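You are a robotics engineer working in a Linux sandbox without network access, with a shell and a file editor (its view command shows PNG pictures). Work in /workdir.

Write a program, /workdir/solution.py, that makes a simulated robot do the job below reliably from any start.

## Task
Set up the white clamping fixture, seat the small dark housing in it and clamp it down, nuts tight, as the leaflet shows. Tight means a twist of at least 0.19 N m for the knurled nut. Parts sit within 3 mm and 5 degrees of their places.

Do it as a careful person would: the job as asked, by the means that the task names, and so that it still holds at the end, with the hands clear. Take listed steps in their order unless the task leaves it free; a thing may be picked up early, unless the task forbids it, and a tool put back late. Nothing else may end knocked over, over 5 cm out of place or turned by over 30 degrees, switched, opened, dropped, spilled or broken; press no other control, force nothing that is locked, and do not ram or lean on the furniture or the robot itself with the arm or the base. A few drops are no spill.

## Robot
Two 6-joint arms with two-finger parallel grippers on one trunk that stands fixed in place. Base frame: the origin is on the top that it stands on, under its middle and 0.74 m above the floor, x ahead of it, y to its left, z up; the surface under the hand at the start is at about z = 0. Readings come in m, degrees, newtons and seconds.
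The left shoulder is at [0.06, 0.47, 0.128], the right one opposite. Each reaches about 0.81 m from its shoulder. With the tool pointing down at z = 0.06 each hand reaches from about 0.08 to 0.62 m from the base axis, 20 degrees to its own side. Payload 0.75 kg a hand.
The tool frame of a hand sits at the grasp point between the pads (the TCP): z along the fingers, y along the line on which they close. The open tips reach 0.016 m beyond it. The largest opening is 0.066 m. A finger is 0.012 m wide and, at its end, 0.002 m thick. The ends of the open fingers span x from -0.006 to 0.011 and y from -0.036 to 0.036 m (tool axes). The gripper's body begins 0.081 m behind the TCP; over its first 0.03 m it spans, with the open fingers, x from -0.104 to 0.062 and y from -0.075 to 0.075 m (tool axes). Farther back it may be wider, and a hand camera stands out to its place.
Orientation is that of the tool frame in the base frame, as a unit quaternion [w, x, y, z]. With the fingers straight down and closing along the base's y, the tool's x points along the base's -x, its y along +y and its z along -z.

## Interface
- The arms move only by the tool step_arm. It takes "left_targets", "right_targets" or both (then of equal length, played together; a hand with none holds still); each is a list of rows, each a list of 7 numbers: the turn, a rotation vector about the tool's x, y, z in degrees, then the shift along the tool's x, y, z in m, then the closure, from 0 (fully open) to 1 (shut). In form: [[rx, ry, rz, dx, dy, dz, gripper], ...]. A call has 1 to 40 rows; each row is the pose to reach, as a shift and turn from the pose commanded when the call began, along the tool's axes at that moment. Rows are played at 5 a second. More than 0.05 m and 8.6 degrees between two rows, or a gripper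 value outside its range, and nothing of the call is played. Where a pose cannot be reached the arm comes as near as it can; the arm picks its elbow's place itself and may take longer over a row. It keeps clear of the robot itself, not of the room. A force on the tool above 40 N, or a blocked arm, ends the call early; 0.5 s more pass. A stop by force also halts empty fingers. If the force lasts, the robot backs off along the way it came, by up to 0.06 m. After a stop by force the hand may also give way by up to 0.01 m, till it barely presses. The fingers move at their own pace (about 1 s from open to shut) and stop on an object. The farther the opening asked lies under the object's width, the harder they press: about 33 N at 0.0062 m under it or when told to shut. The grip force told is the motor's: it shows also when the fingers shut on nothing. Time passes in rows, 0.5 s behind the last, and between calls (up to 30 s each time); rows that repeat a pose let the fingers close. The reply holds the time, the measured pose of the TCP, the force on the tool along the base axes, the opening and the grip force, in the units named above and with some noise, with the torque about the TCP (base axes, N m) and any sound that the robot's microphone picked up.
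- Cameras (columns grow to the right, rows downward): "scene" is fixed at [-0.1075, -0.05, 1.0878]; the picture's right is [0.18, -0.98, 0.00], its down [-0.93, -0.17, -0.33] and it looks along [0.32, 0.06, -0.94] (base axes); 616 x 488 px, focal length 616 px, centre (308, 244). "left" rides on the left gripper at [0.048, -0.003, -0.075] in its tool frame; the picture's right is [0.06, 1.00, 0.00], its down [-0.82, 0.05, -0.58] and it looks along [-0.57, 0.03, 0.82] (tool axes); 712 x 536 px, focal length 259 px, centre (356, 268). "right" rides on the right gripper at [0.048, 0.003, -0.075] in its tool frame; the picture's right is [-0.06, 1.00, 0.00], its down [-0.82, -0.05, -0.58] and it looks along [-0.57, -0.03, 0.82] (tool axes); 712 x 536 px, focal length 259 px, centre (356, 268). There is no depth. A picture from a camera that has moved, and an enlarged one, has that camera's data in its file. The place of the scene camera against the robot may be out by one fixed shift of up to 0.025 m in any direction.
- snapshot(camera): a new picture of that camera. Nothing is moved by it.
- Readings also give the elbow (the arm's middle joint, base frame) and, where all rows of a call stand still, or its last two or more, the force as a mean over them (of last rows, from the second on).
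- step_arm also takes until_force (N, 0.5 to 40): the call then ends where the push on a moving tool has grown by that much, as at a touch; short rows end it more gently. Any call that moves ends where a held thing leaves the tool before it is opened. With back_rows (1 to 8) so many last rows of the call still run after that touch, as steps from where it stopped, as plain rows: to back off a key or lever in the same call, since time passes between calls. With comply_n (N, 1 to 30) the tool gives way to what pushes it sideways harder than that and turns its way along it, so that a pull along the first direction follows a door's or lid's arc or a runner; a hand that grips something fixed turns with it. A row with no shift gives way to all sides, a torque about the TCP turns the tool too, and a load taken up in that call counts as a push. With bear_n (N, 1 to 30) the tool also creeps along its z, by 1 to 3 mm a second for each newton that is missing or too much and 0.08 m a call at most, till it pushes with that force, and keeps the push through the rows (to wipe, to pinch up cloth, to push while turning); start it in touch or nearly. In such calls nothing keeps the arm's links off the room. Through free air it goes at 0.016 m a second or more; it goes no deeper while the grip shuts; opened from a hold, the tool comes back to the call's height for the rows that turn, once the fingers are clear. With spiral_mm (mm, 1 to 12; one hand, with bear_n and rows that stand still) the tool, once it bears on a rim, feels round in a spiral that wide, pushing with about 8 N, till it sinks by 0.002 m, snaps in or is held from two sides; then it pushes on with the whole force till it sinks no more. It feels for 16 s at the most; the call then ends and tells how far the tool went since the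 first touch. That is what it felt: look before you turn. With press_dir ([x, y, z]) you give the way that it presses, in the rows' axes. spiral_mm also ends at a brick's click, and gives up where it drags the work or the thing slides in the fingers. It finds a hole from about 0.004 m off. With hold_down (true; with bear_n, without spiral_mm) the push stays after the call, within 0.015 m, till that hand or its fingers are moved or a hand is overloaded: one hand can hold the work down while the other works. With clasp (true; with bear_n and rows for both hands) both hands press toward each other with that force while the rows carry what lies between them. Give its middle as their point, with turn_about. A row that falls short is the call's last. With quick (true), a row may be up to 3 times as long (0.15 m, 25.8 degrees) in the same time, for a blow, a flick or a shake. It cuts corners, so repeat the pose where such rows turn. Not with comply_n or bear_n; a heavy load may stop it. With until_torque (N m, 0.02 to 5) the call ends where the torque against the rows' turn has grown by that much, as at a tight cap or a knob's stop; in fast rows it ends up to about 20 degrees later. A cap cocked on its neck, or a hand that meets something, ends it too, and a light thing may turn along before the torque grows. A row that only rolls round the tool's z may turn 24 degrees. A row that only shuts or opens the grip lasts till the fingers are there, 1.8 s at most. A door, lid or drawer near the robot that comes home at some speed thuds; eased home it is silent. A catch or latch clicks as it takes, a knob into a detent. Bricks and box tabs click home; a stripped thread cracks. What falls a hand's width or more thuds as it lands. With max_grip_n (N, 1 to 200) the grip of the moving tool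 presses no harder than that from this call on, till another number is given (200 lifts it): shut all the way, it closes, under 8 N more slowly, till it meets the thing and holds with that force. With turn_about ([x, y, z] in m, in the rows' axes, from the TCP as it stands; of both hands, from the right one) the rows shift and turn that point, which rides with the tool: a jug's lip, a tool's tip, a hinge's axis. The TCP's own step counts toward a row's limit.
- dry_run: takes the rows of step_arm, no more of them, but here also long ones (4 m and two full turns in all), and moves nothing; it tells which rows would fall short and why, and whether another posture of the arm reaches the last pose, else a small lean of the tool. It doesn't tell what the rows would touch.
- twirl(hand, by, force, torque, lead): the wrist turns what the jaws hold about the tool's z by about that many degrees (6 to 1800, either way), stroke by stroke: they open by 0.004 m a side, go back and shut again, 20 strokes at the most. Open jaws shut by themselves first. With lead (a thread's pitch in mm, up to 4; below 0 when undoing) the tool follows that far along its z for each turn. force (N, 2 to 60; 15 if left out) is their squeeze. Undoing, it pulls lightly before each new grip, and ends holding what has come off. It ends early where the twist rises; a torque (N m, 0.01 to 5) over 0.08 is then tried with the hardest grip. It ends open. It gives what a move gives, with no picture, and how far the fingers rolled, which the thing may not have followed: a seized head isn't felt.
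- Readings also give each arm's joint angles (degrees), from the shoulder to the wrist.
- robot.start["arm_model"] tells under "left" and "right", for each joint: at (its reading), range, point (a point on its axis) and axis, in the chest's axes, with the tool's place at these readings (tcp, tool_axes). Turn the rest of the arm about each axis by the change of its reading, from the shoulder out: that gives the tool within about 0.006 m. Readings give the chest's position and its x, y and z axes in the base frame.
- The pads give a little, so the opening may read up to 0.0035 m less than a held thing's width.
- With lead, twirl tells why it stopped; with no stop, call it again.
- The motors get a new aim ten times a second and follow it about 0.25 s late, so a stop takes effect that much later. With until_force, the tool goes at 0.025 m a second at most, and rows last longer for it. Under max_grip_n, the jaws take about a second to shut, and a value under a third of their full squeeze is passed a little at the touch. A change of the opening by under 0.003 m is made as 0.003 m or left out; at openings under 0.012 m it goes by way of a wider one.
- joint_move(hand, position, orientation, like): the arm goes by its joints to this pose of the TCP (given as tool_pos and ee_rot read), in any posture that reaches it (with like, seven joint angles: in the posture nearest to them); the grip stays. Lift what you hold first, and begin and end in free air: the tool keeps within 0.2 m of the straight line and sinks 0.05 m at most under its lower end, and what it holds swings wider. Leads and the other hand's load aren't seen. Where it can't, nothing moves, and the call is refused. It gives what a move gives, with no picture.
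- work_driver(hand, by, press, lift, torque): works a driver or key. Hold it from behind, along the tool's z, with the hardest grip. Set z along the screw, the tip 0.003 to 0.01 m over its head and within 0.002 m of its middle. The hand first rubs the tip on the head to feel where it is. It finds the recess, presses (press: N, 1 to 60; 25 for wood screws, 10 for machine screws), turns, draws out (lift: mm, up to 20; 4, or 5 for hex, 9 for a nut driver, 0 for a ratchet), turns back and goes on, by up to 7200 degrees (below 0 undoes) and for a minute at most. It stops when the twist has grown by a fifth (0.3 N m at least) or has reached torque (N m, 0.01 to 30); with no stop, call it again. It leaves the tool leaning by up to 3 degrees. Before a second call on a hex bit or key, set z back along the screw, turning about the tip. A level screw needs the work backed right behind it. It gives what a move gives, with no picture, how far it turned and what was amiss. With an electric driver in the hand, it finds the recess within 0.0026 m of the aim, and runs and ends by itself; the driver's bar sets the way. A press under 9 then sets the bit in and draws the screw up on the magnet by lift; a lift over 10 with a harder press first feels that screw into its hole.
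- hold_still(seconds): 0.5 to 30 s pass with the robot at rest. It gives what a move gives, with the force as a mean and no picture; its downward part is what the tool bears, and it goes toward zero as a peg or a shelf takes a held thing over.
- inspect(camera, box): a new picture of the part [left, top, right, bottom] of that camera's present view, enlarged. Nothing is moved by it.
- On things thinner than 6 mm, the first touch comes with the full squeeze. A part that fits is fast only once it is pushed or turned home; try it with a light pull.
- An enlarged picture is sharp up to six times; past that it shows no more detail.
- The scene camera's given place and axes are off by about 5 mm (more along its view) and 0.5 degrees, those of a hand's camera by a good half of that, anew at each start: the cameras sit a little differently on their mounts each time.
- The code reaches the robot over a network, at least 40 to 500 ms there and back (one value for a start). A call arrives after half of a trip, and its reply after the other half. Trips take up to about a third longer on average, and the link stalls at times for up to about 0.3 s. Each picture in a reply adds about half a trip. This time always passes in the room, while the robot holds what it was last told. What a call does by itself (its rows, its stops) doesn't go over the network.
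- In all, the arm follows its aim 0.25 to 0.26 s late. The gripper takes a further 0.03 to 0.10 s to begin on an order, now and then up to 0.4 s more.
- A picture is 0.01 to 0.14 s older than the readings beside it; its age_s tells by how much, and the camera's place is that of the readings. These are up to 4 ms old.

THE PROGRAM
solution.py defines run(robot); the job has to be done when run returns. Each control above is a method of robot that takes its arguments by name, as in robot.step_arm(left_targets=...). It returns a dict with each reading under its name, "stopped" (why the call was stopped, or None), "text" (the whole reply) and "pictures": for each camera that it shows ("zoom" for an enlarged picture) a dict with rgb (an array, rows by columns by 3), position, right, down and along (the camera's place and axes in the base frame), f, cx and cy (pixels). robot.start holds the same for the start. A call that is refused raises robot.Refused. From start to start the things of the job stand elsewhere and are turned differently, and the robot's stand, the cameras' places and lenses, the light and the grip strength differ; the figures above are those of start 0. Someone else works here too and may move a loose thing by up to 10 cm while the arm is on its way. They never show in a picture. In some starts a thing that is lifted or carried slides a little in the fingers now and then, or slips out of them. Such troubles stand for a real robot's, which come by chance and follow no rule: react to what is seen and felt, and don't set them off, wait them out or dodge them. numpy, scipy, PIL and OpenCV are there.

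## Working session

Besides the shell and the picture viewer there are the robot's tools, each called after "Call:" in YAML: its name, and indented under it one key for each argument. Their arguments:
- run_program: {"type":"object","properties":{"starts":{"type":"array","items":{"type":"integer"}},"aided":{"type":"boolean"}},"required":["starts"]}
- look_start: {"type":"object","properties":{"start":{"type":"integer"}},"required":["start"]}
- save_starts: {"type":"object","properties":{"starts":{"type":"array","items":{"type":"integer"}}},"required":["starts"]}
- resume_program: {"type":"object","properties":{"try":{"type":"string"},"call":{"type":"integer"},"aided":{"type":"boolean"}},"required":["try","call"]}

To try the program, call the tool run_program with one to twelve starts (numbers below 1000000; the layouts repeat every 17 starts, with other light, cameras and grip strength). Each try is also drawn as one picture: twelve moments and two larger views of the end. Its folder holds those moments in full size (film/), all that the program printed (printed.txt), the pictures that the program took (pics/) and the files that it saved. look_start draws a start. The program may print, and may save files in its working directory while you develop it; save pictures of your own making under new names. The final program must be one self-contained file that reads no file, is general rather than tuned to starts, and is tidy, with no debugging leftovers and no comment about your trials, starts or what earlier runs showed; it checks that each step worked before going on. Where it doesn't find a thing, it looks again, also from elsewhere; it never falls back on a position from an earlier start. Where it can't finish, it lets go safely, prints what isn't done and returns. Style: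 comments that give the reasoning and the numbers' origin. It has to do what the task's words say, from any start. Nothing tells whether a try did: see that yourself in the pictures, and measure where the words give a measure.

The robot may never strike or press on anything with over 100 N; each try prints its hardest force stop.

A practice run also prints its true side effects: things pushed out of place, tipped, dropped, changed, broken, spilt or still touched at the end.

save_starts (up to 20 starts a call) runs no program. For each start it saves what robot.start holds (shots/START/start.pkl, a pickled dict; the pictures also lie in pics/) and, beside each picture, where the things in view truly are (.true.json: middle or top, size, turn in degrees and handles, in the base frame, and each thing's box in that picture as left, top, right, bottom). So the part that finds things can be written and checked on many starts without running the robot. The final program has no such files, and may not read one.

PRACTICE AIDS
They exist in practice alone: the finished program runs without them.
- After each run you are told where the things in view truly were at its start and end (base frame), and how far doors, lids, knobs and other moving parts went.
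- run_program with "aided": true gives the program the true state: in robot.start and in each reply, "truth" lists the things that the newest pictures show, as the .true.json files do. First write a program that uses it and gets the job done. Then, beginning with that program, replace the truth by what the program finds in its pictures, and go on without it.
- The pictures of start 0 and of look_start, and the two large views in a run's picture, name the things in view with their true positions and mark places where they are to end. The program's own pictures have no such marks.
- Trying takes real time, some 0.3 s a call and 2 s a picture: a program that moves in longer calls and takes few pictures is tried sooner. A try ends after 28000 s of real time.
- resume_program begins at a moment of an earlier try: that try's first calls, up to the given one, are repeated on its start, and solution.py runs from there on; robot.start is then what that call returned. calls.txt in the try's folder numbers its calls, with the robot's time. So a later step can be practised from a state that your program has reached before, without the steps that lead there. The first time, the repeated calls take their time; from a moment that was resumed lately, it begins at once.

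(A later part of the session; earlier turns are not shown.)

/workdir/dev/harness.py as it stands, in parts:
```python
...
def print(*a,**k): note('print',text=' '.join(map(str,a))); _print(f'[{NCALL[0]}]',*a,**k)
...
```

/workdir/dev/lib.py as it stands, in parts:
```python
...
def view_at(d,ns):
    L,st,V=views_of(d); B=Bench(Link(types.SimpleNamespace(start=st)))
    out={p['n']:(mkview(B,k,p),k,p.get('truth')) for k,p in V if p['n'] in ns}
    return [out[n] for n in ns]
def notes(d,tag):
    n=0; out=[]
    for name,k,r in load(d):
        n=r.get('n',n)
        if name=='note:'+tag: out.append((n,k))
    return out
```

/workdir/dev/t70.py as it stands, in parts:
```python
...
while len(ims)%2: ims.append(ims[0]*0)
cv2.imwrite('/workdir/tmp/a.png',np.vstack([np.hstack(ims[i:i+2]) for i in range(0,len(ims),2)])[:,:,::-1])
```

Call:
run_program:
  starts: [51,52,53,54,55,56,57,58,59,60,61,62]

```text
start 51: the program ran to its end; ended at 1728 s after 868 calls; force stops 0; side effects: none; picture: runs/033_start51/film.png
truly, at the start (base frame, m): locating cup middle [0.271, 0.327, 0.015], turned 95.0 degrees; nose pad middle [0.4, 0.095, 0.024], turned -90.0 degrees; small axle housing middle [0.309, -0.322, 0.068], turned 0.0 degrees; brass packing piece middle [0.189, -0.07, 0.003], turned -98.0 degrees; vee saddle middle [0.077, 0.241, 0.012], turned 179.0 degrees; clamp bar middle [0.449, -0.327, 0.006], turned 39.0 degrees; brass packing piece middle [0.273, 0.108, 0.008], turned -107.0 degrees; vee saddle middle [0.184, 0.217, 0.012], turned 9.0 degrees; clamp bar middle [0.122, -0.142, 0.006], turned -57.0 degrees; thick washer middle [0.066, -0.043, 0.003], turned -148.0 degrees; thick washer middle [0.167, 0.138, 0.003], turned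 -97.0 degrees; thick washer middle [0.226, -0.017, 0.003], turned -70.0 degrees; thick washer middle [0.129, 0.008, 0.003], turned -179.0 degrees; knurled nut middle [0.409, -0.057, 0.01], turned 175.0 degrees; knurled nut middle [0.08, 0.026, 0.01], turned -115.0 degrees; knurled nut middle [0.176, -0.374, 0.01], turned -140.0 degrees
truly, at the end (base frame, m): locating cup middle [0.312, -0.17, 0.026], turned -177.0 degrees; nose pad middle [0.312, -0.169, 0.025], turned 18.0 degrees; small axle housing middle [0.32, -0.163, 0.087], turned -90.0 degrees; brass packing piece middle [0.32, -0.083, 0.092], turned -90.0 degrees; vee saddle middle [0.32, -0.239, 0.107], turned 90.0 degrees; clamp bar middle [0.32, -0.083, 0.15], turned 89.0 degrees; brass packing piece middle [0.32, -0.239, 0.092], turned -90.0 degrees; vee saddle middle [0.319, -0.084, 0.107], turned 90.0 degrees; clamp bar middle [0.32, -0.239, 0.15], turned -91.0 degrees; thick washer middle [0.29, -0.239, 0.158], turned 157.0 degrees; thick washer middle [0.291, -0.083, 0.158], turned -112.0 degrees; thick washer middle [0.349, -0.084, 0.158], turned -78.0 degrees; thick washer middle [0.349, -0.24, 0.159], turned 123.0 degrees; knurled nut middle [0.349, -0.239, 0.17], turned -114.0 degrees; knurled nut middle [0.291, -0.239, 0.17], turned 163.0 degrees; knurled nut middle [0.291, -0.083, 0.17], turned 179.0 degrees
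[431] Trying again: the thick washer has turned in the fingers.

start 52: the program ran to its end; ended at 1302 s after 508 calls; force stops 0; side effects: none; picture: runs/033_start52/film.png
truly, at the start (base frame, m): locating cup middle [0.113, 0.151, 0.015], turned 89.0 degrees; nose pad middle [0.35, 0.095, 0.024], turned -90.0 degrees; small axle housing middle [0.259, -0.322, 0.068], turned 0.0 degrees; brass packing piece middle [0.25, 0.019, 0.011], turned -105.0 degrees; vee saddle middle [0.236, 0.236, 0.012], turned 103.0 degrees; clamp bar middle [0.373, -0.186, 0.006], turned 1.0 degrees; brass packing piece middle [0.243, 0.085, 0.011], turned -87.0 degrees; vee saddle middle [0.025, 0.12, 0.012], turned 154.0 degrees; clamp bar middle [-0.002, -0.338, 0.006], turned -83.0 degrees; thick washer middle [0.101, 0.058, 0.003], turned 10.0 degrees; thick washer middle [0.248, 0.144, 0.003], turned 126.0 degrees; thick washer middle [0.121, -0.219, 0.003], turned -73.0 degrees; thick washer middle [0.151, -0.091, 0.003], turned -44.0 degrees; knurled nut middle [0.005, -0.129, 0.01], turned 161.0 degrees; knurled nut middle [0.359, 0.197, 0.01], turned -126.0 degrees; knurled nut middle [0.152, -0.159, 0.01], turned 44.0 degrees
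truly, at the end (base frame, m): locating cup middle [0.262, -0.17, 0.026], turned -58.0 degrees; nose pad middle [0.23, -0.206, 0.022], turned 164.0 degrees; small axle housing middle [0.259, -0.322, 0.068], turned 0.0 degrees; brass packing piece middle [0.25, 0.019, 0.011], turned -105.0 degrees; vee saddle middle [0.236, 0.236, 0.012], turned 103.0 degrees; clamp bar middle [0.373, -0.186, 0.006], turned 1.0 degrees; brass packing piece middle [0.243, 0.085, 0.011], turned -87.0 degrees; vee saddle middle [0.025, 0.12, 0.012], turned 154.0 degrees; clamp bar middle [-0.002, -0.338, 0.006], turned -83.0 degrees; thick washer middle [0.101, 0.058, 0.003], turned 10.0 degrees; thick washer middle [0.248, 0.144, 0.003], turned 126.0 degrees; thick washer middle [0.121, -0.219, 0.003], turned -73.0 degrees; thick washer middle [0.151, -0.091, 0.003], turned -44.0 degrees; knurled nut middle [0.005, -0.129, 0.01], turned 161.0 degrees; knurled nut middle [0.359, 0.197, 0.01], turned -126.0 degrees; knurled nut middle [0.152, -0.159, 0.01], turned 44.0 degrees
[124] Trying again: the nose pad slipped out of the hand (stopped in row 29 (right hand): the held thing left the tool; the commanded pose is now the measured one).
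[136] Trying again: no way to bring a nose pad to its place.
[195] Trying again: no way to bring a nose pad to its place.
[257] Trying again: no way to bring a nose pad to its place.
[319] Trying again: no way to bring a nose pad to its place.
[381] Trying again: no way to bring a nose pad to its place.
[443] Trying again: no way to bring a nose pad to its place.
[505] Giving up: no way to bring a nose pad to its place. Not done: put on a nose pad; put on a packing piece (2 times); put on a vee saddle (2 times); make room round the housing; put on a housing; put on a clamp bar (2 times); put on a thick washer (4 times); put on a knurled nut (4 times); tighten the nuts; take the hands away.

start 53: the program ran to its end; ended at 1780 s after 956 calls; force stops 0; side effects: none; picture: runs/033_start53/film.png
truly, at the start (base frame, m): locating cup middle [0.206, -0.048, 0.015], turned -134.0 degrees; nose pad middle [0.45, 0.095, 0.024], turned -90.0 degrees; small axle housing middle [0.359, -0.322, 0.068], turned 0.0 degrees; brass packing piece middle [0.374, 0.005, 0.007], turned -80.0 degrees; vee saddle middle [0.1, 0.056, 0.012], turned -26.0 degrees; clamp bar middle [0.171, -0.312, 0.006], turned -151.0 degrees; brass packing piece middle [0.372, 0.083, 0.01], turned -91.0 degrees; vee saddle middle [0.346, 0.195, 0.012], turned 172.0 degrees; clamp bar middle [0.246, -0.437, 0.006], turned -25.0 degrees; thick washer middle [0.486, 0.168, 0.003], turned 76.0 degrees; thick washer middle [0.086, -0.017, 0.003], turned -130.0 degrees; thick washer middle [0.231, -0.288, 0.003], turned -65.0 degrees; thick washer middle [0.154, 0.13, 0.003], turned 19.0 degrees; knurled nut middle [0.229, 0.201, 0.01], turned -18.0 degrees; knurled nut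 middle [0.257, -0.119, 0.01], turned 177.0 degrees; knurled nut middle [0.272, 0.124, 0.01], turned -98.0 degrees
truly, at the end (base frame, m): locating cup middle [0.362, -0.17, 0.026], turned -52.0 degrees; nose pad middle [0.362, -0.17, 0.025], turned -48.0 degrees; small axle housing middle [0.37, -0.164, 0.087], turned -90.0 degrees; vee saddle middle [0.37, -0.239, 0.107], turned -90.0 degrees; clamp bar middle [0.37, -0.083, 0.149], turned -91.0 degrees; brass packing piece middle [0.37, -0.239, 0.092], turned -90.0 degrees; vee saddle middle [0.37, -0.084, 0.107], turned 90.0 degrees; clamp bar middle [0.37, -0.239, 0.15], turned 89.0 degrees; thick washer middle [0.34, -0.239, 0.158], turned 123.0 degrees; thick washer middle [0.399, -0.24, 0.159], turned 6.0 degrees; knurled nut middle [0.399, -0.239, 0.171], turned 30.0 degrees; knurled nut middle [0.341, -0.083, 0.17], turned 78.0 degrees; knurled nut middle [0.341, -0.239, 0.17], turned -115.0 degrees; knurled nut middle [0.399, -0.083, 0.17], turned -148.0 degrees; pinion gear middle [0.345, -0.521, 0.024], turned 180.0 degrees; side gear middle [0.26, -0.61, 0.012], turned -90.0 degrees
[49] Trying again: the locating cup slipped out of the hand (stopped in row 7 (right hand): the held thing left the tool; the commanded pose is now the measured one).
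[177] Trying again: the packing piece has turned in the fingers.
[629] Trying again: the knurled nut slipped out of the hand (stopped in row 8 (right hand): the held thing left the tool; the commanded pose is now the measured one).
[644] Trying again: the knurled nut is not where it was seen.

start 54: the program ran to its end; ended at 2046 s after 1016 calls; force stops 0; side effects: none; picture: runs/033_start54/film.png
truly, at the start (base frame, m): locating cup middle [0.174, 0.196, 0.015], turned 34.0 degrees; nose pad middle [0.45, 0.195, 0.024], turned -90.0 degrees; small axle housing middle [0.374, -0.298, 0.06], turned -33.0 degrees; brass packing piece middle [0.342, 0.136, 0.011], turned -75.0 degrees; vee saddle middle [0.23, -0.028, 0.012], turned -122.0 degrees; clamp bar middle [0.172, 0.095, 0.006], turned 141.0 degrees; brass packing piece middle [0.325, 0.226, 0.003], turned -68.0 degrees; vee saddle middle [0.111, 0.291, 0.012], turned 19.0 degrees; clamp bar middle [0.245, -0.11, 0.006], turned -98.0 degrees; thick washer middle [0.376, 0.282, 0.003], turned 111.0 degrees; thick washer middle [0.499, 0.297, 0.003], turned -152.0 degrees; thick washer middle [0.387, 0.077, 0.003], turned 4.0 degrees; thick washer middle [0.429, 0.307, 0.003], turned -132.0 degrees; knurled nut middle [0.229, -0.204, 0.01], turned 18.0 degrees; knurled nut middle [0.179, -0.18, 0.01], turned 179.0 degrees; knurled nut middle [0.212, -0.316, 0.01], turned 67.0 degrees
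truly, at the end (base frame, m): locating cup middle [0.362, -0.069, 0.026], turned -120.0 degrees; small axle housing middle [0.37, -0.063, 0.087], turned -90.0 degrees; brass packing piece middle [0.369, 0.017, 0.092], turned 90.0 degrees; vee saddle middle [0.37, 0.017, 0.107], turned 90.0 degrees; clamp bar middle [0.369, 0.017, 0.15], turned -90.0 degrees; brass packing piece middle [0.371, -0.139, 0.092], turned -90.0 degrees; vee saddle middle [0.371, -0.139, 0.107], turned -90.0 degrees; clamp bar middle [0.37, -0.139, 0.15], turned -90.0 degrees; thick washer middle [0.4, 0.017, 0.158], turned 4.0 degrees; thick washer middle [0.399, -0.139, 0.158], turned -146.0 degrees; thick washer middle [0.341, -0.139, 0.158], turned -83.0 degrees; thick washer middle [0.341, 0.018, 0.159], turned 123.0 degrees; knurled nut middle [0.341, 0.017, 0.171], turned -154.0 degrees; knurled nut middle [0.399, -0.139, 0.17], turned 70.0 degrees; knurled nut middle [0.399, 0.017, 0.17], turned -17.0 degrees; knurled nut middle [0.341, -0.139, 0.17], turned -7.0 degrees

start 55: the program ran to its end; ended at 1928 s after 874 calls; force stops 0; side effects: none; picture: runs/033_start55/film.png
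truly, at the start (base frame, m): locating cup middle [0.243, -0.055, 0.015], turned 127.0 degrees; nose pad middle [0.45, 0.145, 0.024], turned -90.0 degrees; small axle housing middle [0.359, -0.272, 0.068], turned 0.0 degrees; brass packing piece middle [0.352, 0.095, 0.011], turned -89.0 degrees; vee saddle middle [0.476, -0.153, 0.012], turned 160.0 degrees; clamp bar middle [0.203, -0.198, 0.006], turned 162.0 degrees; brass packing piece middle [0.302, 0.142, 0.008], turned -99.0 degrees; vee saddle middle [0.402, 0.23, 0.012], turned 31.0 degrees; clamp bar middle [0.261, -0.158, 0.006], turned 18.0 degrees; thick washer middle [0.273, 0.031, 0.003], turned 60.0 degrees; thick washer middle [0.402, 0.049, 0.003], turned 29.0 degrees; thick washer middle [0.173, 0.193, 0.003], turned -146.0 degrees; thick washer middle [0.167, 0.011, 0.003], turned -165.0 degrees; knurled nut middle [0.48, -0.004, 0.01], turned -71.0 degrees; knurled nut middle [0.09, 0.079, 0.01], turned 124.0 degrees; knurled nut middle [0.296, 0.197, 0.01], turned -37.0 degrees
truly, at the end (base frame, m): locating cup middle [0.362, -0.119, 0.026], turned -143.0 degrees; nose pad middle [0.362, -0.12, 0.025], turned 66.0 degrees; small axle housing middle [0.37, -0.113, 0.087], turned -89.0 degrees; brass packing piece middle [0.369, -0.189, 0.092], turned -90.0 degrees; vee saddle middle [0.369, -0.034, 0.107], turned 90.0 degrees; clamp bar middle [0.37, -0.033, 0.149], turned 89.0 degrees; brass packing piece middle [0.37, -0.033, 0.092], turned 90.0 degrees; vee saddle middle [0.371, -0.189, 0.107], turned 90.0 degrees; clamp bar middle [0.37, -0.189, 0.15], turned 89.0 degrees; thick washer middle [0.398, -0.034, 0.158], turned -37.0 degrees; thick washer middle [0.341, -0.189, 0.158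], turned -9.0 degrees; thick washer middle [0.399, -0.19, 0.159], turned -179.0 degrees; thick washer middle [0.34, -0.033, 0.158], turned 139.0 degrees; knurled nut middle [0.399, -0.189, 0.171], turned -17.0 degrees; knurled nut middle [0.341, -0.189, 0.17], turned 33.0 degrees; knurled nut middle [0.341, -0.033, 0.17], turned -127.0 degrees
[116] Trying again: the fingers shut to 0 mm on the packing piece.

start 56: the program ran to its end; ended at 1653 s after 844 calls; force stops 0; side effects: none; picture: runs/033_start56/film.png
truly, at the start (base frame, m): locating cup middle [0.224, 0.228, 0.015], turned -108.0 degrees; nose pad middle [0.45, 0.145, 0.024], turned -90.0 degrees; small axle housing middle [0.359, -0.272, 0.068], turned 0.0 degrees; brass packing piece middle [0.352, 0.077, 0.011], turned -80.0 degrees; vee saddle middle [0.43, 0.245, 0.012], turned -89.0 degrees; clamp bar middle [0.121, -0.285, 0.006], turned -106.0 degrees; brass packing piece middle [0.345, 0.159, 0.007], turned -85.0 degrees; vee saddle middle [0.153, 0.127, 0.012], turned -139.0 degrees; clamp bar middle [0.248, -0.107, 0.006], turned -169.0 degrees; thick washer middle [0.24, 0.053, 0.003], turned 94.0 degrees; thick washer middle [0.313, 0.293, 0.003], turned 9.0 degrees; thick washer middle [0.234, -0.021, 0.003], turned 64.0 degrees; thick washer middle [0.187, 0.34, 0.003], turned 0.0 degrees; knurled nut middle [0.117, -0.175, 0.01], turned 75.0 degrees; knurled nut middle [0.476, -0.181, 0.01], turned 152.0 degrees; knurled nut middle [0.496, -0.089, 0.01], turned 42.0 degrees
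truly, at the end (base frame, m): locating cup middle [0.362, -0.12, 0.026], turned -110.0 degrees; nose pad middle [0.362, -0.12, 0.025], turned -87.0 degrees; small axle housing middle [0.37, -0.113, 0.087], turned -90.0 degrees; brass packing piece middle [0.37, -0.033, 0.092], turned -90.0 degrees; vee saddle middle [0.37, -0.033, 0.107], turned 90.0 degrees; clamp bar middle [0.369, -0.033, 0.149], turned 90.0 degrees; brass packing piece middle [0.37, -0.189, 0.092], turned 90.0 degrees; vee saddle middle [0.37, -0.19, 0.107], turned 90.0 degrees; clamp bar middle [0.37, -0.189, 0.15], turned 89.0 degrees; thick washer middle [0.34, -0.033, 0.158], turned 77.0 degrees; thick washer middle [0.341, -0.189, 0.158], turned -10.0 degrees; thick washer middle [0.399, -0.034, 0.158], turned -29.0 degrees; knurled nut middle [0.341, -0.189, 0.17], turned -20.0 degrees; knurled nut middle [0.341, -0.033, 0.17], turned 71.0 degrees; knurled nut middle [0.399, -0.189, 0.171], turned 171.0 degrees; knurled nut middle [0.399, -0.033, 0.17], turned -54.0 degrees
[140] Trying again: the packing piece has turned in the fingers.
[230] Trying again: the vee saddle is not where it was seen.

start 57: the program ran to its end; ended at 1822 s after 820 calls; force stops 0; side effects: none; picture: runs/033_start57/film.png
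truly, at the start (base frame, m): locating cup middle [0.264, 0.277, 0.015], turned 113.0 degrees; nose pad middle [0.4, 0.145, 0.024], turned -90.0 degrees; small axle housing middle [0.309, -0.272, 0.068], turned 0.0 degrees; brass packing piece middle [0.286, 0.052, 0.003], turned -89.0 degrees; vee saddle middle [0.167, 0.117, 0.012], turned 11.0 degrees; clamp bar middle [0.084, -0.327, 0.006], turned 124.0 degrees; brass packing piece middle [0.303, 0.099, 0.011], turned -97.0 degrees; vee saddle middle [0.366, 0.249, 0.012], turned 97.0 degrees; clamp bar middle [0.112, -0.157, 0.006], turned -77.0 degrees; thick washer middle [0.091, 0.226, 0.003], turned -164.0 degrees; thick washer middle [0.212, -0.04, 0.003], turned -83.0 degrees; thick washer middle [0.202, 0.046, 0.003], turned -125.0 degrees; thick washer middle [0.029, 0.118, 0.003], turned 77.0 degrees; knurled nut middle [0.174, -0.278, 0.01], turned 45.0 degrees; knurled nut middle [0.237, 0.168, 0.01], turned -100.0 degrees; knurled nut middle [0.146, -0.034, 0.01], turned 163.0 degrees
truly, at the end (base frame, m): locating cup middle [0.312, -0.12, 0.026], turned -68.0 degrees; small axle housing middle [0.32, -0.113, 0.087], turned -89.0 degrees; vee saddle middle [0.32, -0.189, 0.107], turned -89.0 degrees; clamp bar middle [0.32, -0.189, 0.15], turned 89.0 degrees; brass packing piece middle [0.32, -0.033, 0.092], turned -90.0 degrees; vee saddle middle [0.319, -0.033, 0.107], turned -90.0 degrees; clamp bar middle [0.32, -0.033, 0.149], turned -91.0 degrees; thick washer middle [0.349, -0.19, 0.159], turned 154.0 degrees; thick washer middle [0.291, -0.033, 0.158], turned -148.0 degrees; thick washer middle [0.349, -0.034, 0.158], turned 174.0 degrees; thick washer middle [0.291, -0.189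, 0.158], turned 178.0 degrees; knurled nut middle [0.349, -0.033, 0.17], turned -96.0 degrees; knurled nut middle [0.291, -0.033, 0.17], turned -176.0 degrees; knurled nut middle [0.291, -0.189, 0.17], turned 78.0 degrees; knurled nut middle [0.349, -0.189, 0.171], turned -11.0 degrees; pinion gear middle [0.295, -0.471, 0.024], turned 180.0 degrees
[127] Trying again: the packing piece has turned in the fingers.

start 58: the program ran to its end; ended at 1925 s after 985 calls; force stops 0; side effects: none; picture: runs/033_start58/film.png
truly, at the start (base frame, m): locating cup middle [0.482, 0.022, 0.015], turned -147.0 degrees; nose pad middle [0.45, 0.195, 0.024], turned -90.0 degrees; small axle housing middle [0.359, -0.222, 0.068], turned 0.0 degrees; brass packing piece middle [0.372, 0.144, 0.01], turned -85.0 degrees; vee saddle middle [0.195, 0.128, 0.012], turned -164.0 degrees; clamp bar middle [0.197, -0.354, 0.006], turned 88.0 degrees; brass packing piece middle [0.277, 0.207, 0.003], turned -69.0 degrees; vee saddle middle [0.229, 0.329, 0.012], turned -142.0 degrees; clamp bar middle [0.179, -0.249, 0.006], turned -81.0 degrees; thick washer middle [0.416, 0.271, 0.003], turned -176.0 degrees; thick washer middle [0.285, 0.095, 0.003], turned -128.0 degrees; thick washer middle [0.239, -0.055, 0.003], turned -90.0 degrees; thick washer middle [0.135, 0.215, 0.003], turned -30.0 degrees; knurled nut middle [0.48, -0.072, 0.01], turned -136.0 degrees; knurled nut middle [0.497, -0.219, 0.01], turned 105.0 degrees; knurled nut middle [0.177, -0.16, 0.01], turned 43.0 degrees
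truly, at the end (base frame, m): locating cup middle [0.362, -0.07, 0.026], turned -101.0 degrees; small axle housing middle [0.37, -0.064, 0.087], turned -90.0 degrees; brass packing piece middle [0.37, 0.017, 0.092], turned -90.0 degrees; vee saddle middle [0.37, 0.017, 0.107], turned 90.0 degrees; clamp bar middle [0.37, -0.139, 0.15], turned 89.0 degrees; vee saddle middle [0.37, -0.139, 0.107], turned 90.0 degrees; clamp bar middle [0.37, 0.016, 0.149], turned 89.0 degrees; thick washer middle [0.399, 0.016, 0.158], turned 83.0 degrees; thick washer middle [0.341, 0.017, 0.158], turned -128.0 degrees; thick washer middle [0.399, -0.14, 0.159], turned -131.0 degrees; thick washer middle [0.341, -0.139, 0.158], turned 67.0 degrees; knurled nut middle [0.399, -0.139, 0.171], turned -81.0 degrees; knurled nut middle [0.341, -0.139, 0.17], turned 34.0 degrees; knurled nut middle [0.341, 0.017, 0.17], turned -31.0 degrees; knurled nut middle [0.399, 0.017, 0.17], turned 105.0 degrees; side gear middle [0.26, -0.51, 0.012], turned -90.0 degrees
[156] Trying again: the packing piece has turned in the fingers.
[214] Trying again: the packing piece slipped out of the hand (stopped in row 4 (right hand): the held thing left the tool; the commanded pose is now the measured one).
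[395] Trying again: the clamp bar is not where it was seen.
[609] Trying again: the knurled nut slipped out of the hand (stopped in row 5 (right hand): the held thing left the tool; the commanded pose is now the measured one).
[634] Trying again: the knurled nut slipped out of the hand (stopped in row 6 (right hand): the held thing left the tool; the commanded pose is now the measured one).

start 59: the program ran to its end; ended at 1664 s after 780 calls; force stops 0; side effects: none; picture: runs/033_start59/film.png
truly, at the start (base frame, m): locating cup middle [0.478, -0.053, 0.015], turned -18.0 degrees; nose pad middle [0.45, 0.095, 0.024], turned -90.0 degrees; small axle housing middle [0.359, -0.322, 0.068], turned 0.0 degrees; brass packing piece middle [0.227, 0.014, 0.003], turned -83.0 degrees; vee saddle middle [0.389, 0.166, 0.012], turned 81.0 degrees; clamp bar middle [0.22, -0.309, 0.006], turned -168.0 degrees; brass packing piece middle [0.35, 0.002, 0.007], turned -95.0 degrees; vee saddle middle [0.289, 0.35, 0.012], turned 179.0 degrees; clamp bar middle [0.136, -0.168, 0.006], turned 141.0 degrees; thick washer middle [0.259, -0.143, 0.003], turned -168.0 degrees; thick washer middle [0.275, 0.083, 0.003], turned -81.0 degrees; thick washer middle [0.503, -0.146, 0.003], turned -97.0 degrees; thick washer middle [0.29, 0.235, 0.003], turned 41.0 degrees; knurled nut middle [0.267, 0.17, 0.01], turned 127.0 degrees; knurled nut middle [0.481, -0.233, 0.01], turned -43.0 degrees; knurled nut middle [0.208, -0.122, 0.01], turned 149.0 degrees
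truly, at the end (base frame, m): locating cup middle [0.362, -0.17, 0.026], turned -46.0 degrees; nose pad middle [0.363, -0.169, 0.025], turned 44.0 degrees; small axle housing middle [0.37, -0.164, 0.087], turned -90.0 degrees; brass packing piece middle [0.37, -0.083, 0.092], turned -90.0 degrees; vee saddle middle [0.37, -0.084, 0.107], turned -90.0 degrees; clamp bar middle [0.37, -0.083, 0.149], turned -91.0 degrees; brass packing piece middle [0.37, -0.239, 0.092], turned -90.0 degrees; vee saddle middle [0.37, -0.239, 0.107], turned 90.0 degrees; clamp bar middle [0.37, -0.239, 0.15], turned 89.0 degrees; thick washer middle [0.34, -0.083, 0.158], turned 81.0 degrees; thick washer middle [0.399, -0.084, 0.158], turned -82.0 degrees; thick washer middle [0.399, -0.24, 0.159], turned -38.0 degrees; thick washer middle [0.341, -0.239, 0.158], turned 28.0 degrees; knurled nut middle [0.341, -0.239, 0.17], turned 19.0 degrees; knurled nut middle [0.399, -0.239, 0.171], turned 75.0 degrees; knurled nut middle [0.399, -0.083, 0.17], turned 73.0 degrees
[141] Trying again: the packing piece is not where it was seen.

start 60: the program ran to its end; ended at 1661 s after 821 calls; force stops 0; side effects: none; picture: runs/033_start60/film.png
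truly, at the start (base frame, m): locating cup middle [0.17, 0.121, 0.015], turned -166.0 degrees; nose pad middle [0.45, 0.095, 0.024], turned -90.0 degrees; small axle housing middle [0.359, -0.322, 0.068], turned 0.0 degrees; brass packing piece middle [0.316, 0.035, 0.01], turned -84.0 degrees; vee saddle middle [0.458, -0.2, 0.012], turned -12.0 degrees; clamp bar middle [0.233, -0.218, 0.006], turned -22.0 degrees; brass packing piece middle [0.296, 0.082, 0.008], turned -88.0 degrees; vee saddle middle [0.304, -0.017, 0.012], turned -71.0 degrees; clamp bar middle [0.194, -0.113, 0.006], turned -103.0 degrees; thick washer middle [0.265, -0.083, 0.003], turned 110.0 degrees; thick washer middle [0.054, 0.168, 0.003], turned 121.0 degrees; thick washer middle [0.252, 0.174, 0.003], turned -110.0 degrees; thick washer middle [0.314, 0.134, 0.003], turned 58.0 degrees; knurled nut middle [0.116, -0.103, 0.01], turned -35.0 degrees; knurled nut middle [0.099, -0.344, 0.01], turned 139.0 degrees; knurled nut middle [0.283, -0.411, 0.01], turned -121.0 degrees
truly, at the end (base frame, m): locating cup middle [0.362, -0.169, 0.026], turned -1.0 degrees; nose pad middle [0.362, -0.169, 0.025], turned 21.0 degrees; small axle housing middle [0.37, -0.163, 0.087], turned -90.0 degrees; brass packing piece middle [0.37, -0.24, 0.092], turned -90.0 degrees; vee saddle middle [0.37, -0.239, 0.107], turned -90.0 degrees; clamp bar middle [0.37, -0.239, 0.15], turned -91.0 degrees; vee saddle middle [0.37, -0.083, 0.107], turned -90.0 degrees; clamp bar middle [0.37, -0.083, 0.15], turned -91.0 degrees; thick washer middle [0.341, -0.239, 0.158], turned 173.0 degrees; thick washer middle [0.399, -0.24, 0.158], turned -96.0 degrees; thick washer middle [0.341, -0.083, 0.158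], turned -107.0 degrees; knurled nut middle [0.341, -0.239, 0.17], turned -155.0 degrees; knurled nut middle [0.399, -0.239, 0.17], turned 110.0 degrees; knurled nut middle [0.341, -0.083, 0.17], turned -145.0 degrees; knurled nut middle [0.399, -0.083, 0.17], turned -145.0 degrees; pinion gear middle [0.345, -0.521, 0.024], turned 180.0 degrees
[139] Trying again: the packing piece is not where it was seen.
[203] Trying again: the vee saddle is not where it was seen.
[361] Trying again: the thick washer has turned in the fingers.
[585] Trying again: the knurled nut has turned in the fingers.

start 61: the program ran to its end; ended at 1324 s after 715 calls; force stops 0; side effects: none; picture: runs/033_start61/film.png
truly, at the start (base frame, m): locating cup middle [0.063, -0.165, 0.015], turned -72.0 degrees; nose pad middle [0.45, -0.005, 0.024], turned -90.0 degrees; small axle housing middle [0.359, -0.422, 0.068], turned 0.0 degrees; brass packing piece middle [0.248, -0.055, 0.003], turned -72.0 degrees; vee saddle middle [0.209, -0.159, 0.012], turned -2.0 degrees; clamp bar middle [0.226, -0.527, 0.006], turned -135.0 degrees; brass packing piece middle [0.298, 0.012, 0.003], turned -82.0 degrees; vee saddle middle [0.468, -0.16, 0.012], turned 12.0 degrees; clamp bar middle [0.474, -0.309, 0.006], turned 49.0 degrees; thick washer middle [0.379, 0.067, 0.003], turned 87.0 degrees; thick washer middle [0.218, 0.046, 0.003], turned -20.0 degrees; thick washer middle [0.334, 0.098, 0.003], turned 127.0 degrees; thick washer middle [0.164, -0.282, 0.003], turned 20.0 degrees; knurled nut middle [0.139, 0.055, 0.01], turned 52.0 degrees; knurled nut middle [0.162, -0.107, 0.01], turned 11.0 degrees; knurled nut middle [0.243, -0.242, 0.01], turned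 -51.0 degrees
truly, at the end (base frame, m): locating cup middle [0.362, -0.27, 0.026], turned 62.0 degrees; nose pad middle [0.362, -0.269, 0.025], turned -156.0 degrees; small axle housing middle [0.37, -0.264, 0.087], turned -90.0 degrees; brass packing piece middle [0.37, -0.339, 0.092], turned -90.0 degrees; vee saddle middle [0.369, -0.184, 0.107], turned -90.0 degrees; clamp bar middle [0.37, -0.183, 0.149], turned -91.0 degrees; brass packing piece middle [0.369, -0.184, 0.092], turned -90.0 degrees; vee saddle middle [0.37, -0.339, 0.107], turned 90.0 degrees; clamp bar middle [0.37, -0.34, 0.15], turned 90.0 degrees; thick washer middle [0.399, -0.34, 0.159], turned 37.0 degrees; thick washer middle [0.341, -0.183, 0.158], turned -87.0 degrees; thick washer middle [0.341, -0.339, 0.158], turned 95.0 degrees; knurled nut middle [0.341, -0.339, 0.17], turned -78.0 degrees; knurled nut middle [0.399, -0.339, 0.171], turned 93.0 degrees; knurled nut middle [0.341, -0.183, 0.17], turned -103.0 degrees; knurled nut middle [0.399, -0.183, 0.17], turned -60.0 degrees

start 62: the program ran to its end; ended at 2088 s after 978 calls; force stops 0; side effects: none; picture: runs/033_start62/film.png
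truly, at the start (base frame, m): locating cup middle [0.33, 0.33, 0.015], turned 72.0 degrees; nose pad middle [0.45, 0.195, 0.024], turned -90.0 degrees; small axle housing middle [0.409, -0.304, 0.06], turned 8.0 degrees; brass packing piece middle [0.278, 0.119, 0.003], turned -99.0 degrees; vee saddle middle [0.14, 0.037, 0.012], turned 68.0 degrees; clamp bar middle [0.271, -0.344, 0.006], turned -157.0 degrees; brass packing piece middle [0.312, 0.2, 0.007], turned -61.0 degrees; vee saddle middle [0.021, 0.116, 0.012], turned 120.0 degrees; clamp bar middle [0.177, -0.14, 0.006], turned -95.0 degrees; thick washer middle [0.069, 0.048, 0.003], turned 52.0 degrees; thick washer middle [0.067, 0.266, 0.003], turned -17.0 degrees; thick washer middle [0.144, 0.087, 0.003], turned -72.0 degrees; thick washer middle [0.196, -0.085, 0.003], turned 146.0 degrees; knurled nut middle [0.236, -0.229, 0.01], turned 149.0 degrees; knurled nut middle [0.163, -0.295, 0.01], turned 171.0 degrees; knurled nut middle [0.248, 0.053, 0.01], turned 178.0 degrees
truly, at the end (base frame, m): locating cup middle [0.362, -0.069, 0.026], turned -107.0 degrees; small axle housing middle [0.37, -0.063, 0.087], turned -90.0 degrees; brass packing piece middle [0.37, 0.017, 0.092], turned 90.0 degrees; vee saddle middle [0.37, 0.017, 0.107], turned -90.0 degrees; clamp bar middle [0.37, 0.017, 0.149], turned 89.0 degrees; vee saddle middle [0.371, -0.139, 0.107], turned 90.0 degrees; clamp bar middle [0.37, -0.139, 0.15], turned -90.0 degrees; thick washer middle [0.341, -0.139, 0.158], turned 67.0 degrees; thick washer middle [0.399, -0.14, 0.159], turned 80.0 degrees; thick washer middle [0.399, 0.016, 0.158], turned -50.0 degrees; thick washer middle [0.341, 0.017, 0.158], turned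 8.0 degrees; knurled nut middle [0.399, -0.139, 0.171], turned -85.0 degrees; knurled nut middle [0.341, 0.017, 0.17], turned 144.0 degrees; knurled nut middle [0.399, 0.017, 0.17], turned 108.0 degrees; knurled nut middle [0.341, -0.139, 0.17], turned -60.0 degrees; side gear middle [0.26, -0.51, 0.012], turned -90.0 degrees
[130] Trying again: the packing piece has turned in the fingers.
[380] Trying again: the thick washer has turned in the fingers.
[435] Trying again: the thick washer has turned in the fingers.
```

```bash
cd /workdir/dev; cat t44.py; for s in 51 53 54 55 56 57 58 59 60 61 62; do python t44.py 033_start$s 2>&1 | tail -4 | cut -c1-200; done
```

```text
from lib import *
n=0; row=[]
for name,k,r in load(sys.argv[1]):
    n=r.get('n',n)
    if name=='note:step': row.append(k)
    if name=='note:stroke' and k['stopped']: print('   stop at',round(k['z'],2),'M',round(k['M'],2),'gap',k['gap'])
    if name=='note:nut':
        if row: print(n,'nut',k['k'],'fr %.2f'%row[0]['friction'],'tw',' '.join('%.0f'%(100*s['twist']) for s in row),'| spin %.0f/%.0f'%(row[-1]['spin'],row[-1]['angle']),'gap',' '.join('%.1f'%s['gap'] for s in row[-2:]),'yaw',row[0]['yaw'],row[-1]['yaw'],'F',row[-1]['F'])
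        else: print(n,'nut',k['k'],'z %.1f'%k['z'],k['bears'])
        row=[]
832 nut 0 fr 0.03 tw 19 41 | spin 7/8 gap 23.2 23.2 yaw [] [] F [-0.4, -0.3, -0.4]
846 nut 3 fr 0.01 tw 26 36 | spin 7/8 gap 23.2 23.2 yaw [] [] F [1.1, 0.5, -0.3]
856 nut 1 fr 0.07 tw 25 44 | spin 6/8 gap 23.2 23.2 yaw [] [] F [2.6, 2.4, 2.5]
867 nut 2 fr 0.03 tw 24 27 32 | spin 11/12 gap 23.2 23.2 yaw [] [] F [1.9, 1.1, 0.5]
913 nut 0 fr 0.03 tw 27 32 | spin 7/8 gap 23.4 23.4 yaw [] [] F [-2.2, -1.2, -1.0]
931 nut 3 fr 0.07 tw 21 23 24 22 26 24 3 | spin 27/28 gap 24.7 24.2 yaw [] [] F [-4.2, -4.8, 0.2]
943 nut 1 fr 0.04 tw 28 | spin 3/4 gap 23.9 yaw [] [] F [0.9, 0.5, -0.5]
955 nut 2 fr 0.03 tw 13 21 27 28 30 | spin 19/20 gap 23.4 23.4 yaw [] [] F [0.6, -0.8, -0.5]
971 nut 0 fr 0.06 tw -3 1 22 28 | spin 15/16 gap 23.5 23.8 yaw [] [] F [-1.6, 1.1, 0.2]
988 nut 3 fr 0.05 tw 8 24 28 28 21 23 15 | spin 27/28 gap 24.5 24.0 yaw [] [] F [-3.6, -5.0, 0.4]
1005 nut 1 fr 0.04 tw 21 24 23 22 24 -3 | spin 24/24 gap 24.8 24.5 yaw [] [] F [-0.7, 1.9, 2.0]
1015 nut 2 fr 0.05 tw 21 30 | spin 7/8 gap 23.2 23.5 yaw [] [] F [0.6, -0.4, 0.1]
836 nut 0 fr 0.04 tw 28 41 | spin 7/8 gap 23.4 23.6 yaw [] [] F [0.7, -0.6, 4.0]
844 nut 3 fr 0.02 tw 31 | spin 3/4 gap 23.2 yaw [] [] F [-1.2, -1.5, 0.4]
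857 nut 1 fr 0.03 tw 17 34 | spin 7/8 gap 23.2 23.4 yaw [] [] F [-1.0, -2.1, -0.1]
873 nut 2 fr 0.06 tw 10 18 24 31 | spin 15/16 gap 23.3 23.3 yaw [] [] F [2.2, 1.3, 0.5]
811 nut 0 fr 0.05 tw 19 37 | spin 7/8 gap 23.2 23.6 yaw [] [] F [-1.3, -2.2, -0.9]
820 nut 3 fr 0.04 tw 26 40 | spin 7/8 gap 23.2 23.2 yaw [] [] F [-1.9, -1.9, 0.0]
833 nut 1 fr 0.05 tw 10 26 46 | spin 11/12 gap 23.2 23.2 yaw [] [] F [1.8, 0.5, 2.1]
843 nut 2 fr 0.05 tw 8 18 30 | spin 11/12 gap 23.2 23.2 yaw [] [] F [-0.2, 0.1, 0.3]
778 nut 0 fr 0.04 tw 21 37 | spin 7/8 gap 23.0 23.2 yaw [] [] F [0.5, -1.9, 0.1]
792 nut 3 fr 0.01 tw 23 30 | spin 7/8 gap 23.0 23.2 yaw [] [] F [-1.1, -1.8, 3.3]
807 nut 1 fr 0.02 tw 20 37 | spin 7/8 gap 23.0 23.2 yaw [] [] F [-0.3, -3.0, -0.5]
819 nut 2 fr 0.03 tw 22 27 28 | spin 11/12 gap 23.0 23.2 yaw [] [] F [0.8, 2.1, 3.7]
949 nut 0 fr 0.02 tw 28 | spin 3/4 gap 23.5 yaw [] [] F [-4.5, 5.8, 0.4]
958 nut 3 fr 0.05 tw 26 29 | spin 7/8 gap 23.5 23.8 yaw [] [] F [1.4, 1.4, 4.0]
970 nut 1 fr 0.02 tw 26 21 21 5 | spin 16/16 gap 24.1 23.8 yaw [] [] F [-4.0, 5.1, 0.4]
984 nut 2 fr 0.05 tw 13 21 18 30 | spin 15/16 gap 23.5 23.5 yaw [] [] F [1.8, 0.7, 1.6]
748 nut 0 fr 0.02 tw 28 36 | spin 7/8 gap 22.9 23.3 yaw [] [] F [-1.8, -3.9, 0.0]
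757 nut 3 fr 0.03 tw 21 42 | spin 7/8 gap 22.9 23.3 yaw [] [] F [0.0, -1.3, 1.0]
768 nut 1 fr -0.02 tw 14 40 | spin 7/8 gap 22.9 23.3 yaw [] [] F [-0.4, -2.3, -0.4]
779 nut 2 fr 0.04 tw 13 27 31 | spin 11/12 gap 22.9 23.3 yaw [] [] F [3.4, 0.6, 3.7]
791 nut 0 fr 0.09 tw 22 31 | spin 7/8 gap 23.2 23.6 yaw [] [] F [1.4, 0.6, 0.4]
799 nut 3 fr 0.04 tw 21 33 | spin 7/8 gap 23.2 23.4 yaw [] [] F [-1.3, -1.4, -1.3]
809 nut 1 fr 0.08 tw 12 28 35 | spin 11/12 gap 23.2 23.4 yaw [] [] F [2.4, 2.6, 0.4]
820 nut 2 fr 0.03 tw 22 27 35 | spin 11/12 gap 23.2 23.2 yaw [] [] F [0.8, -0.9, 1.3]
680 nut 0 fr 0.01 tw 34 | spin 3/4 gap 23.2 yaw [] [] F [-0.3, -0.9, -0.1]
690 nut 3 fr 0.04 tw 20 27 26 30 | spin 15/16 gap 23.6 23.8 yaw [] [] F [-2.1, -2.4, 2.3]
704 nut 1 fr -0.00 tw 13 36 | spin 7/8 gap 23.2 23.2 yaw [] [] F [0.7, -0.5, -0.3]
714 nut 2 fr 0.01 tw 16 31 | spin 7/8 gap 23.2 23.2 yaw [] [] F [0.0, -1.2, 0.4]
947 nut 0 fr 0.04 tw 16 27 39 | spin 11/12 gap 23.5 23.7 yaw [] [] F [-1.5, 0.7, 2.3]
956 nut 3 fr 0.05 tw 25 31 | spin 7/8 gap 23.1 23.3 yaw [] [] F [0.6, -0.2, -0.8]
967 nut 1 fr 0.06 tw 8 26 42 | spin 11/12 gap 23.1 23.3 yaw [] [] F [-1.0, -1.1, 0.1]
977 nut 2 fr -0.00 tw 18 24 36 | spin 11/12 gap 23.1 23.1 yaw [] [] F [2.2, 1.3, -0.1]
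```

View /workdir/runs/033_start52/film.png

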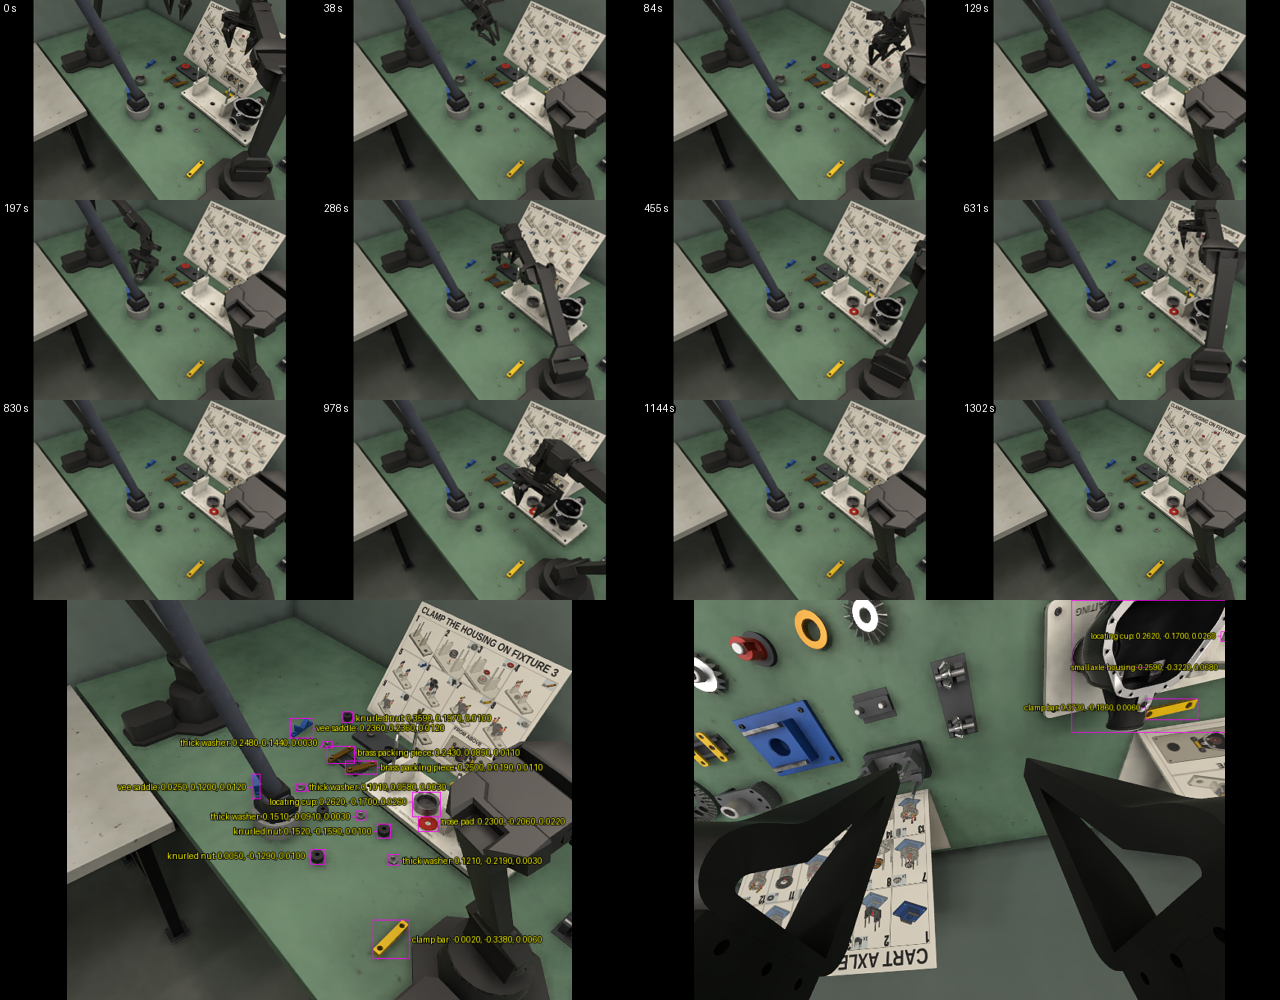

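```bash
cd /workdir; ls runs/033_start53 runs/033_start53/film | head -40; cd dev; python - <<'E'
from lib import *
ims=[]
for s in (51,53,54,55,56,57,58,59,60,61,62):
    im=cv2.imread(f'/workdir/runs/033_start{s}/film.png')[600:,:640]
    im=cv2.resize(im[:,200:600],(400,400)); cv2.putText(im,str(s),(4,18),0,.6,(0,255,255),2); ims.append(im)
L=sorted(glob.glob('/workdir/runs/033_start53/film/*')); print(cv2.imread(L[-1]).shape)
E
```

```text
runs/033_start53:
calls.txt
film
film.png
log.pk
pics
printed.txt
solution.py
state_0.pz
state_128.pz
state_163.pz
state_209.pz
state_250.pz
state_298.pz
state_320.pz
state_343.pz
state_370.pz
state_394.pz
state_41.pz
state_433.pz
state_489.pz
state_527.pz
state_569.pz
state_616.pz
state_711.pz
state_781.pz
state_87.pz
state_955.pz

runs/033_start53/film:
00_0s.png
01_63s.png
02_111s.png
03_182s.png
04_263s.png
05_420s.png
06_584s.png
07_855s.png
08_1000s.png
09_1243s.png
(400, 640, 3)
```

```bash
cd /workdir/dev; cat > t75.py <<'E'
from lib import *
# the last look at each nut on its stud
rows=[]
for d in sys.argv[1:]:
    ns=[n for n,k in notes(d,'confirm') if k['kind']=='knurled nut' and k['support']>.5][-4:]
    ims=[cv2.resize(v.rgb[:,88:-88],(150,150),interpolation=cv2.INTER_AREA) for v,k,t in view_at(d,ns)]
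    while len(ims)<4: ims.append(np.zeros((150,150,3),np.uint8))
    im=np.ascontiguousarray(np.hstack(ims)); cv2.putText(im,d[-2:],(3,14),0,.5,(255,255,0),1); rows.append(im)
if len(rows)%2: rows.append(rows[0]*0)
cv2.imwrite('/workdir/tmp/a.png',np.vstack([np.hstack(rows[i:i+2]) for i in range(0,len(rows),2)])[:,:,::-1])
E
python t75.py 033_start{51,53,54,55,56,57,58,59,60,61,62}
```

```text
(no output)
```

View /workdir/tmp/a.png

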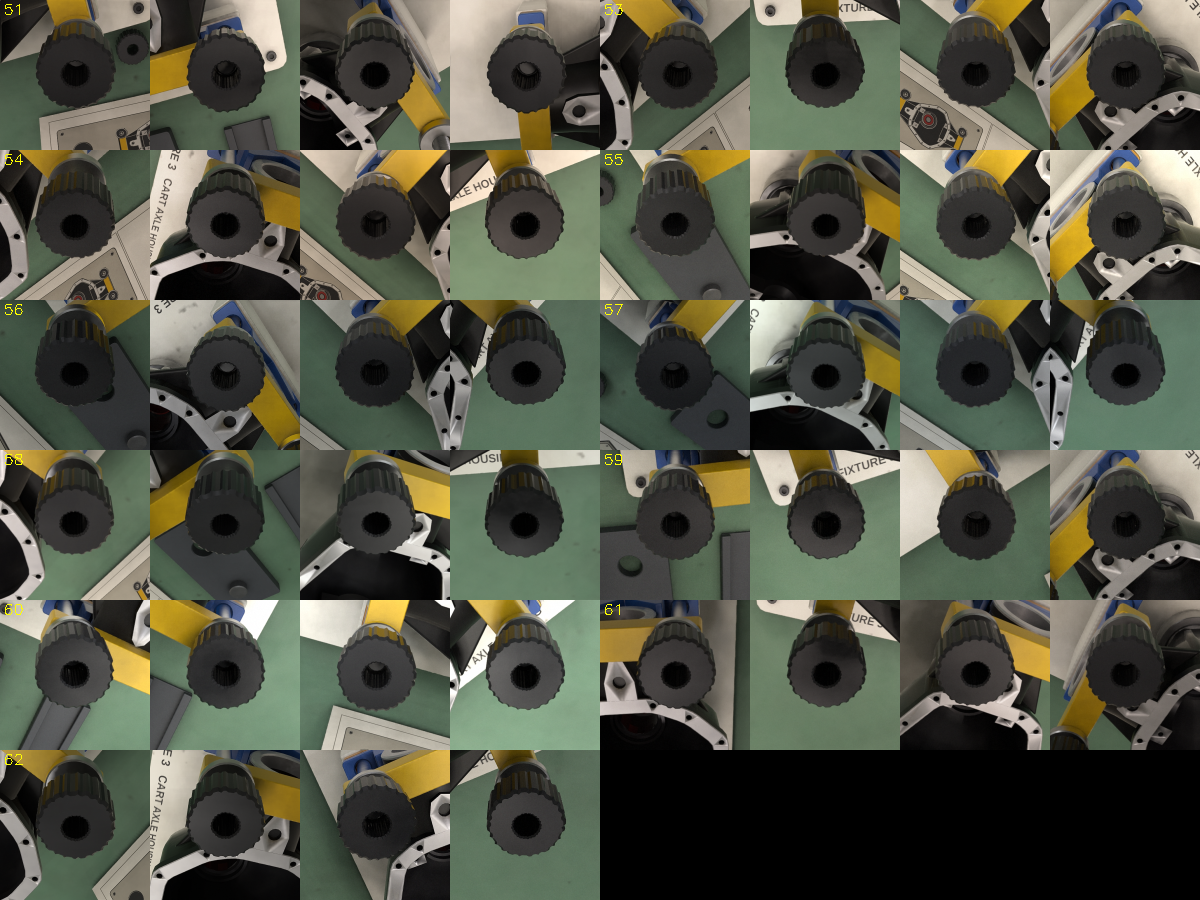

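```bash
cd /workdir/runs; for d in 023_* 024_* 025_* 026_* 027_* 033_*; do if grep -q "slipped" $d/printed.txt; then echo "$d: $(grep -o '^\[[0-9]*\] Trying again: the [a-z ]* slipped.*row [0-9]*' $d/printed.txt | sed 's/Trying again: the //; s/ slipped.*row/ r/' | tr '\n' ';') $(grep -o 'Giving up: [^.]*\|DEV.*' $d/printed.txt)"; fi; done; ls -d 02[3-7]_* 033_* | wc -l; cd ../dev; python show.py 033_start52 118 137 found pick plan load | cut -c1-160 | tail -12
```

```text
023_start17: [809] knurled nut r 6; Giving up: the knurled nut is not where it was seen
023_start20: [106] nose pad r 5; Giving up: no way to bring a nose pad to its place
023_start21:  Giving up: no place to put the clamp bar down
023_start23: [122] packing piece r 5;[245] vee saddle r 30;[419] clamp bar r 3; Giving up: no place to put the clamp bar down
023_start32: [151] packing piece r 6; Giving up: the nuts do not get tight
027_start36: [463] thick washer r 12;[643] knurled nut r 6;[665] knurled nut r 7; 
027_start40: [327] housing r 6; Giving up: no way to bring a housing to its place
027_start41: [197] packing piece r 7;[221] packing piece r 7;[709] knurled nut r 6; Giving up: the nuts do not get tight
027_start47: [118] packing piece r 3; 
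027_start50: [322] clamp bar r 7; 
033_start52: [124] nose pad r 29; Giving up: no way to bring a nose pad to its place
033_start53: [49] locating cup r 7;[629] knurled nut r 8; 
033_start58: [214] packing piece r 4;[609] knurled nut r 5;[634] knurled nut r 6; 
49
123 load nose pad change (-0.1,-1.4,0.4)(-0.2,0.0,1.2) sup 1.00 gap 35.9
123 plan nose pad right cost 1.0 relay 3.4 slant 8
129 found nose pad (230,-209,20) tilt 0 sup 0.88 match 0.83
130 found nose pad (230,-209,20) tilt 0 sup 0.86 match 0.85
133 found nose pad (230,-209,20) tilt 0 sup 0.81 match 0.85
134 found nose pad (230,-209,19) tilt 0 sup 0.86 match 0.87
137 found nose pad (230,-209,20) tilt 0 sup 0.88 match 0.83
```

```bash
cd /workdir/dev; ls ../runs/033_start52/*.pz; cat t63.py | head -30; cat x4.py | head -20
```

```text
../runs/033_start52/state_0.pz
../runs/033_start52/state_56.pz
../runs/033_start52/state_98.pz
from lib import *
# t63.py RUN word: when parts of that name change place
d,word=sys.argv[1],sys.argv[2]; seen=[]
for n,k,r in load(d):
    for t in r.get('truth',[]) or []:
        if word in t['name'] and not any(length(np.array(t['centre'])-s)<0.004 for s in seen):
            seen.append(np.array(t['centre'])); print(r.get('n'),n,t['centre'],t['yaw'],t['tilt'],'L',r.get('left_tool_pos'),'R',r.get('right_tool_pos'))
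def _run(robot):
    job=Job(robot); B=job.bench; rng=np.random.default_rng(0); out=[]
    for arm in B.arms: job.park(arm)
    arm=B.arms[1]
    for region in ('foot','pole'):
        job.travel(arm,pose(pointing_down(60*DEG),(0.17,-0.27,0.2) if region=='foot' else (0.17,-0.1,0.2)),0.03)
        n=0
        while n<(500 if region=='foot' else 400):
            if region=='foot':
                a=rng.uniform(-30,125)*DEG; r=rng.uniform(.11,.2); p=arm.shoulder*[1,1,0]+[r*np.cos(a),r*np.sin(a),rng.choice([0.016,0.016,.05,.1])]
            else:
                a=rng.uniform(-110,110)*DEG; r=rng.uniform(.06,.17); p=np.array([r*np.cos(a),r*np.sin(a),rng.choice([0.016,0.016,.05,.1])])
            T=pose(pointing_down(rng.uniform(-np.pi,np.pi),rng.uniform(-44,44)*DEG)@rot(X,rng.uniform(-20,20)*DEG),p)
            q=arm.solve(T)
            if arm.ease(q)<0: continue
            c=arm.shoulder if region=='foot' else np.zeros(3)
            P=apply(T,hand_points(.03)); d=length((P-c)[:,:2]).min()
            if not ((.065<d<.115) if region=='foot' else (.015<d<.09)) or P[:,2].min()<-.005: continue
            qs=np.linspace(arm.aim,q,14)[1:]
            up=arm.within(arm.solve(shifted(T,unit((p-c)*[1,1,0])*0.05+0.05*Z)))
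```

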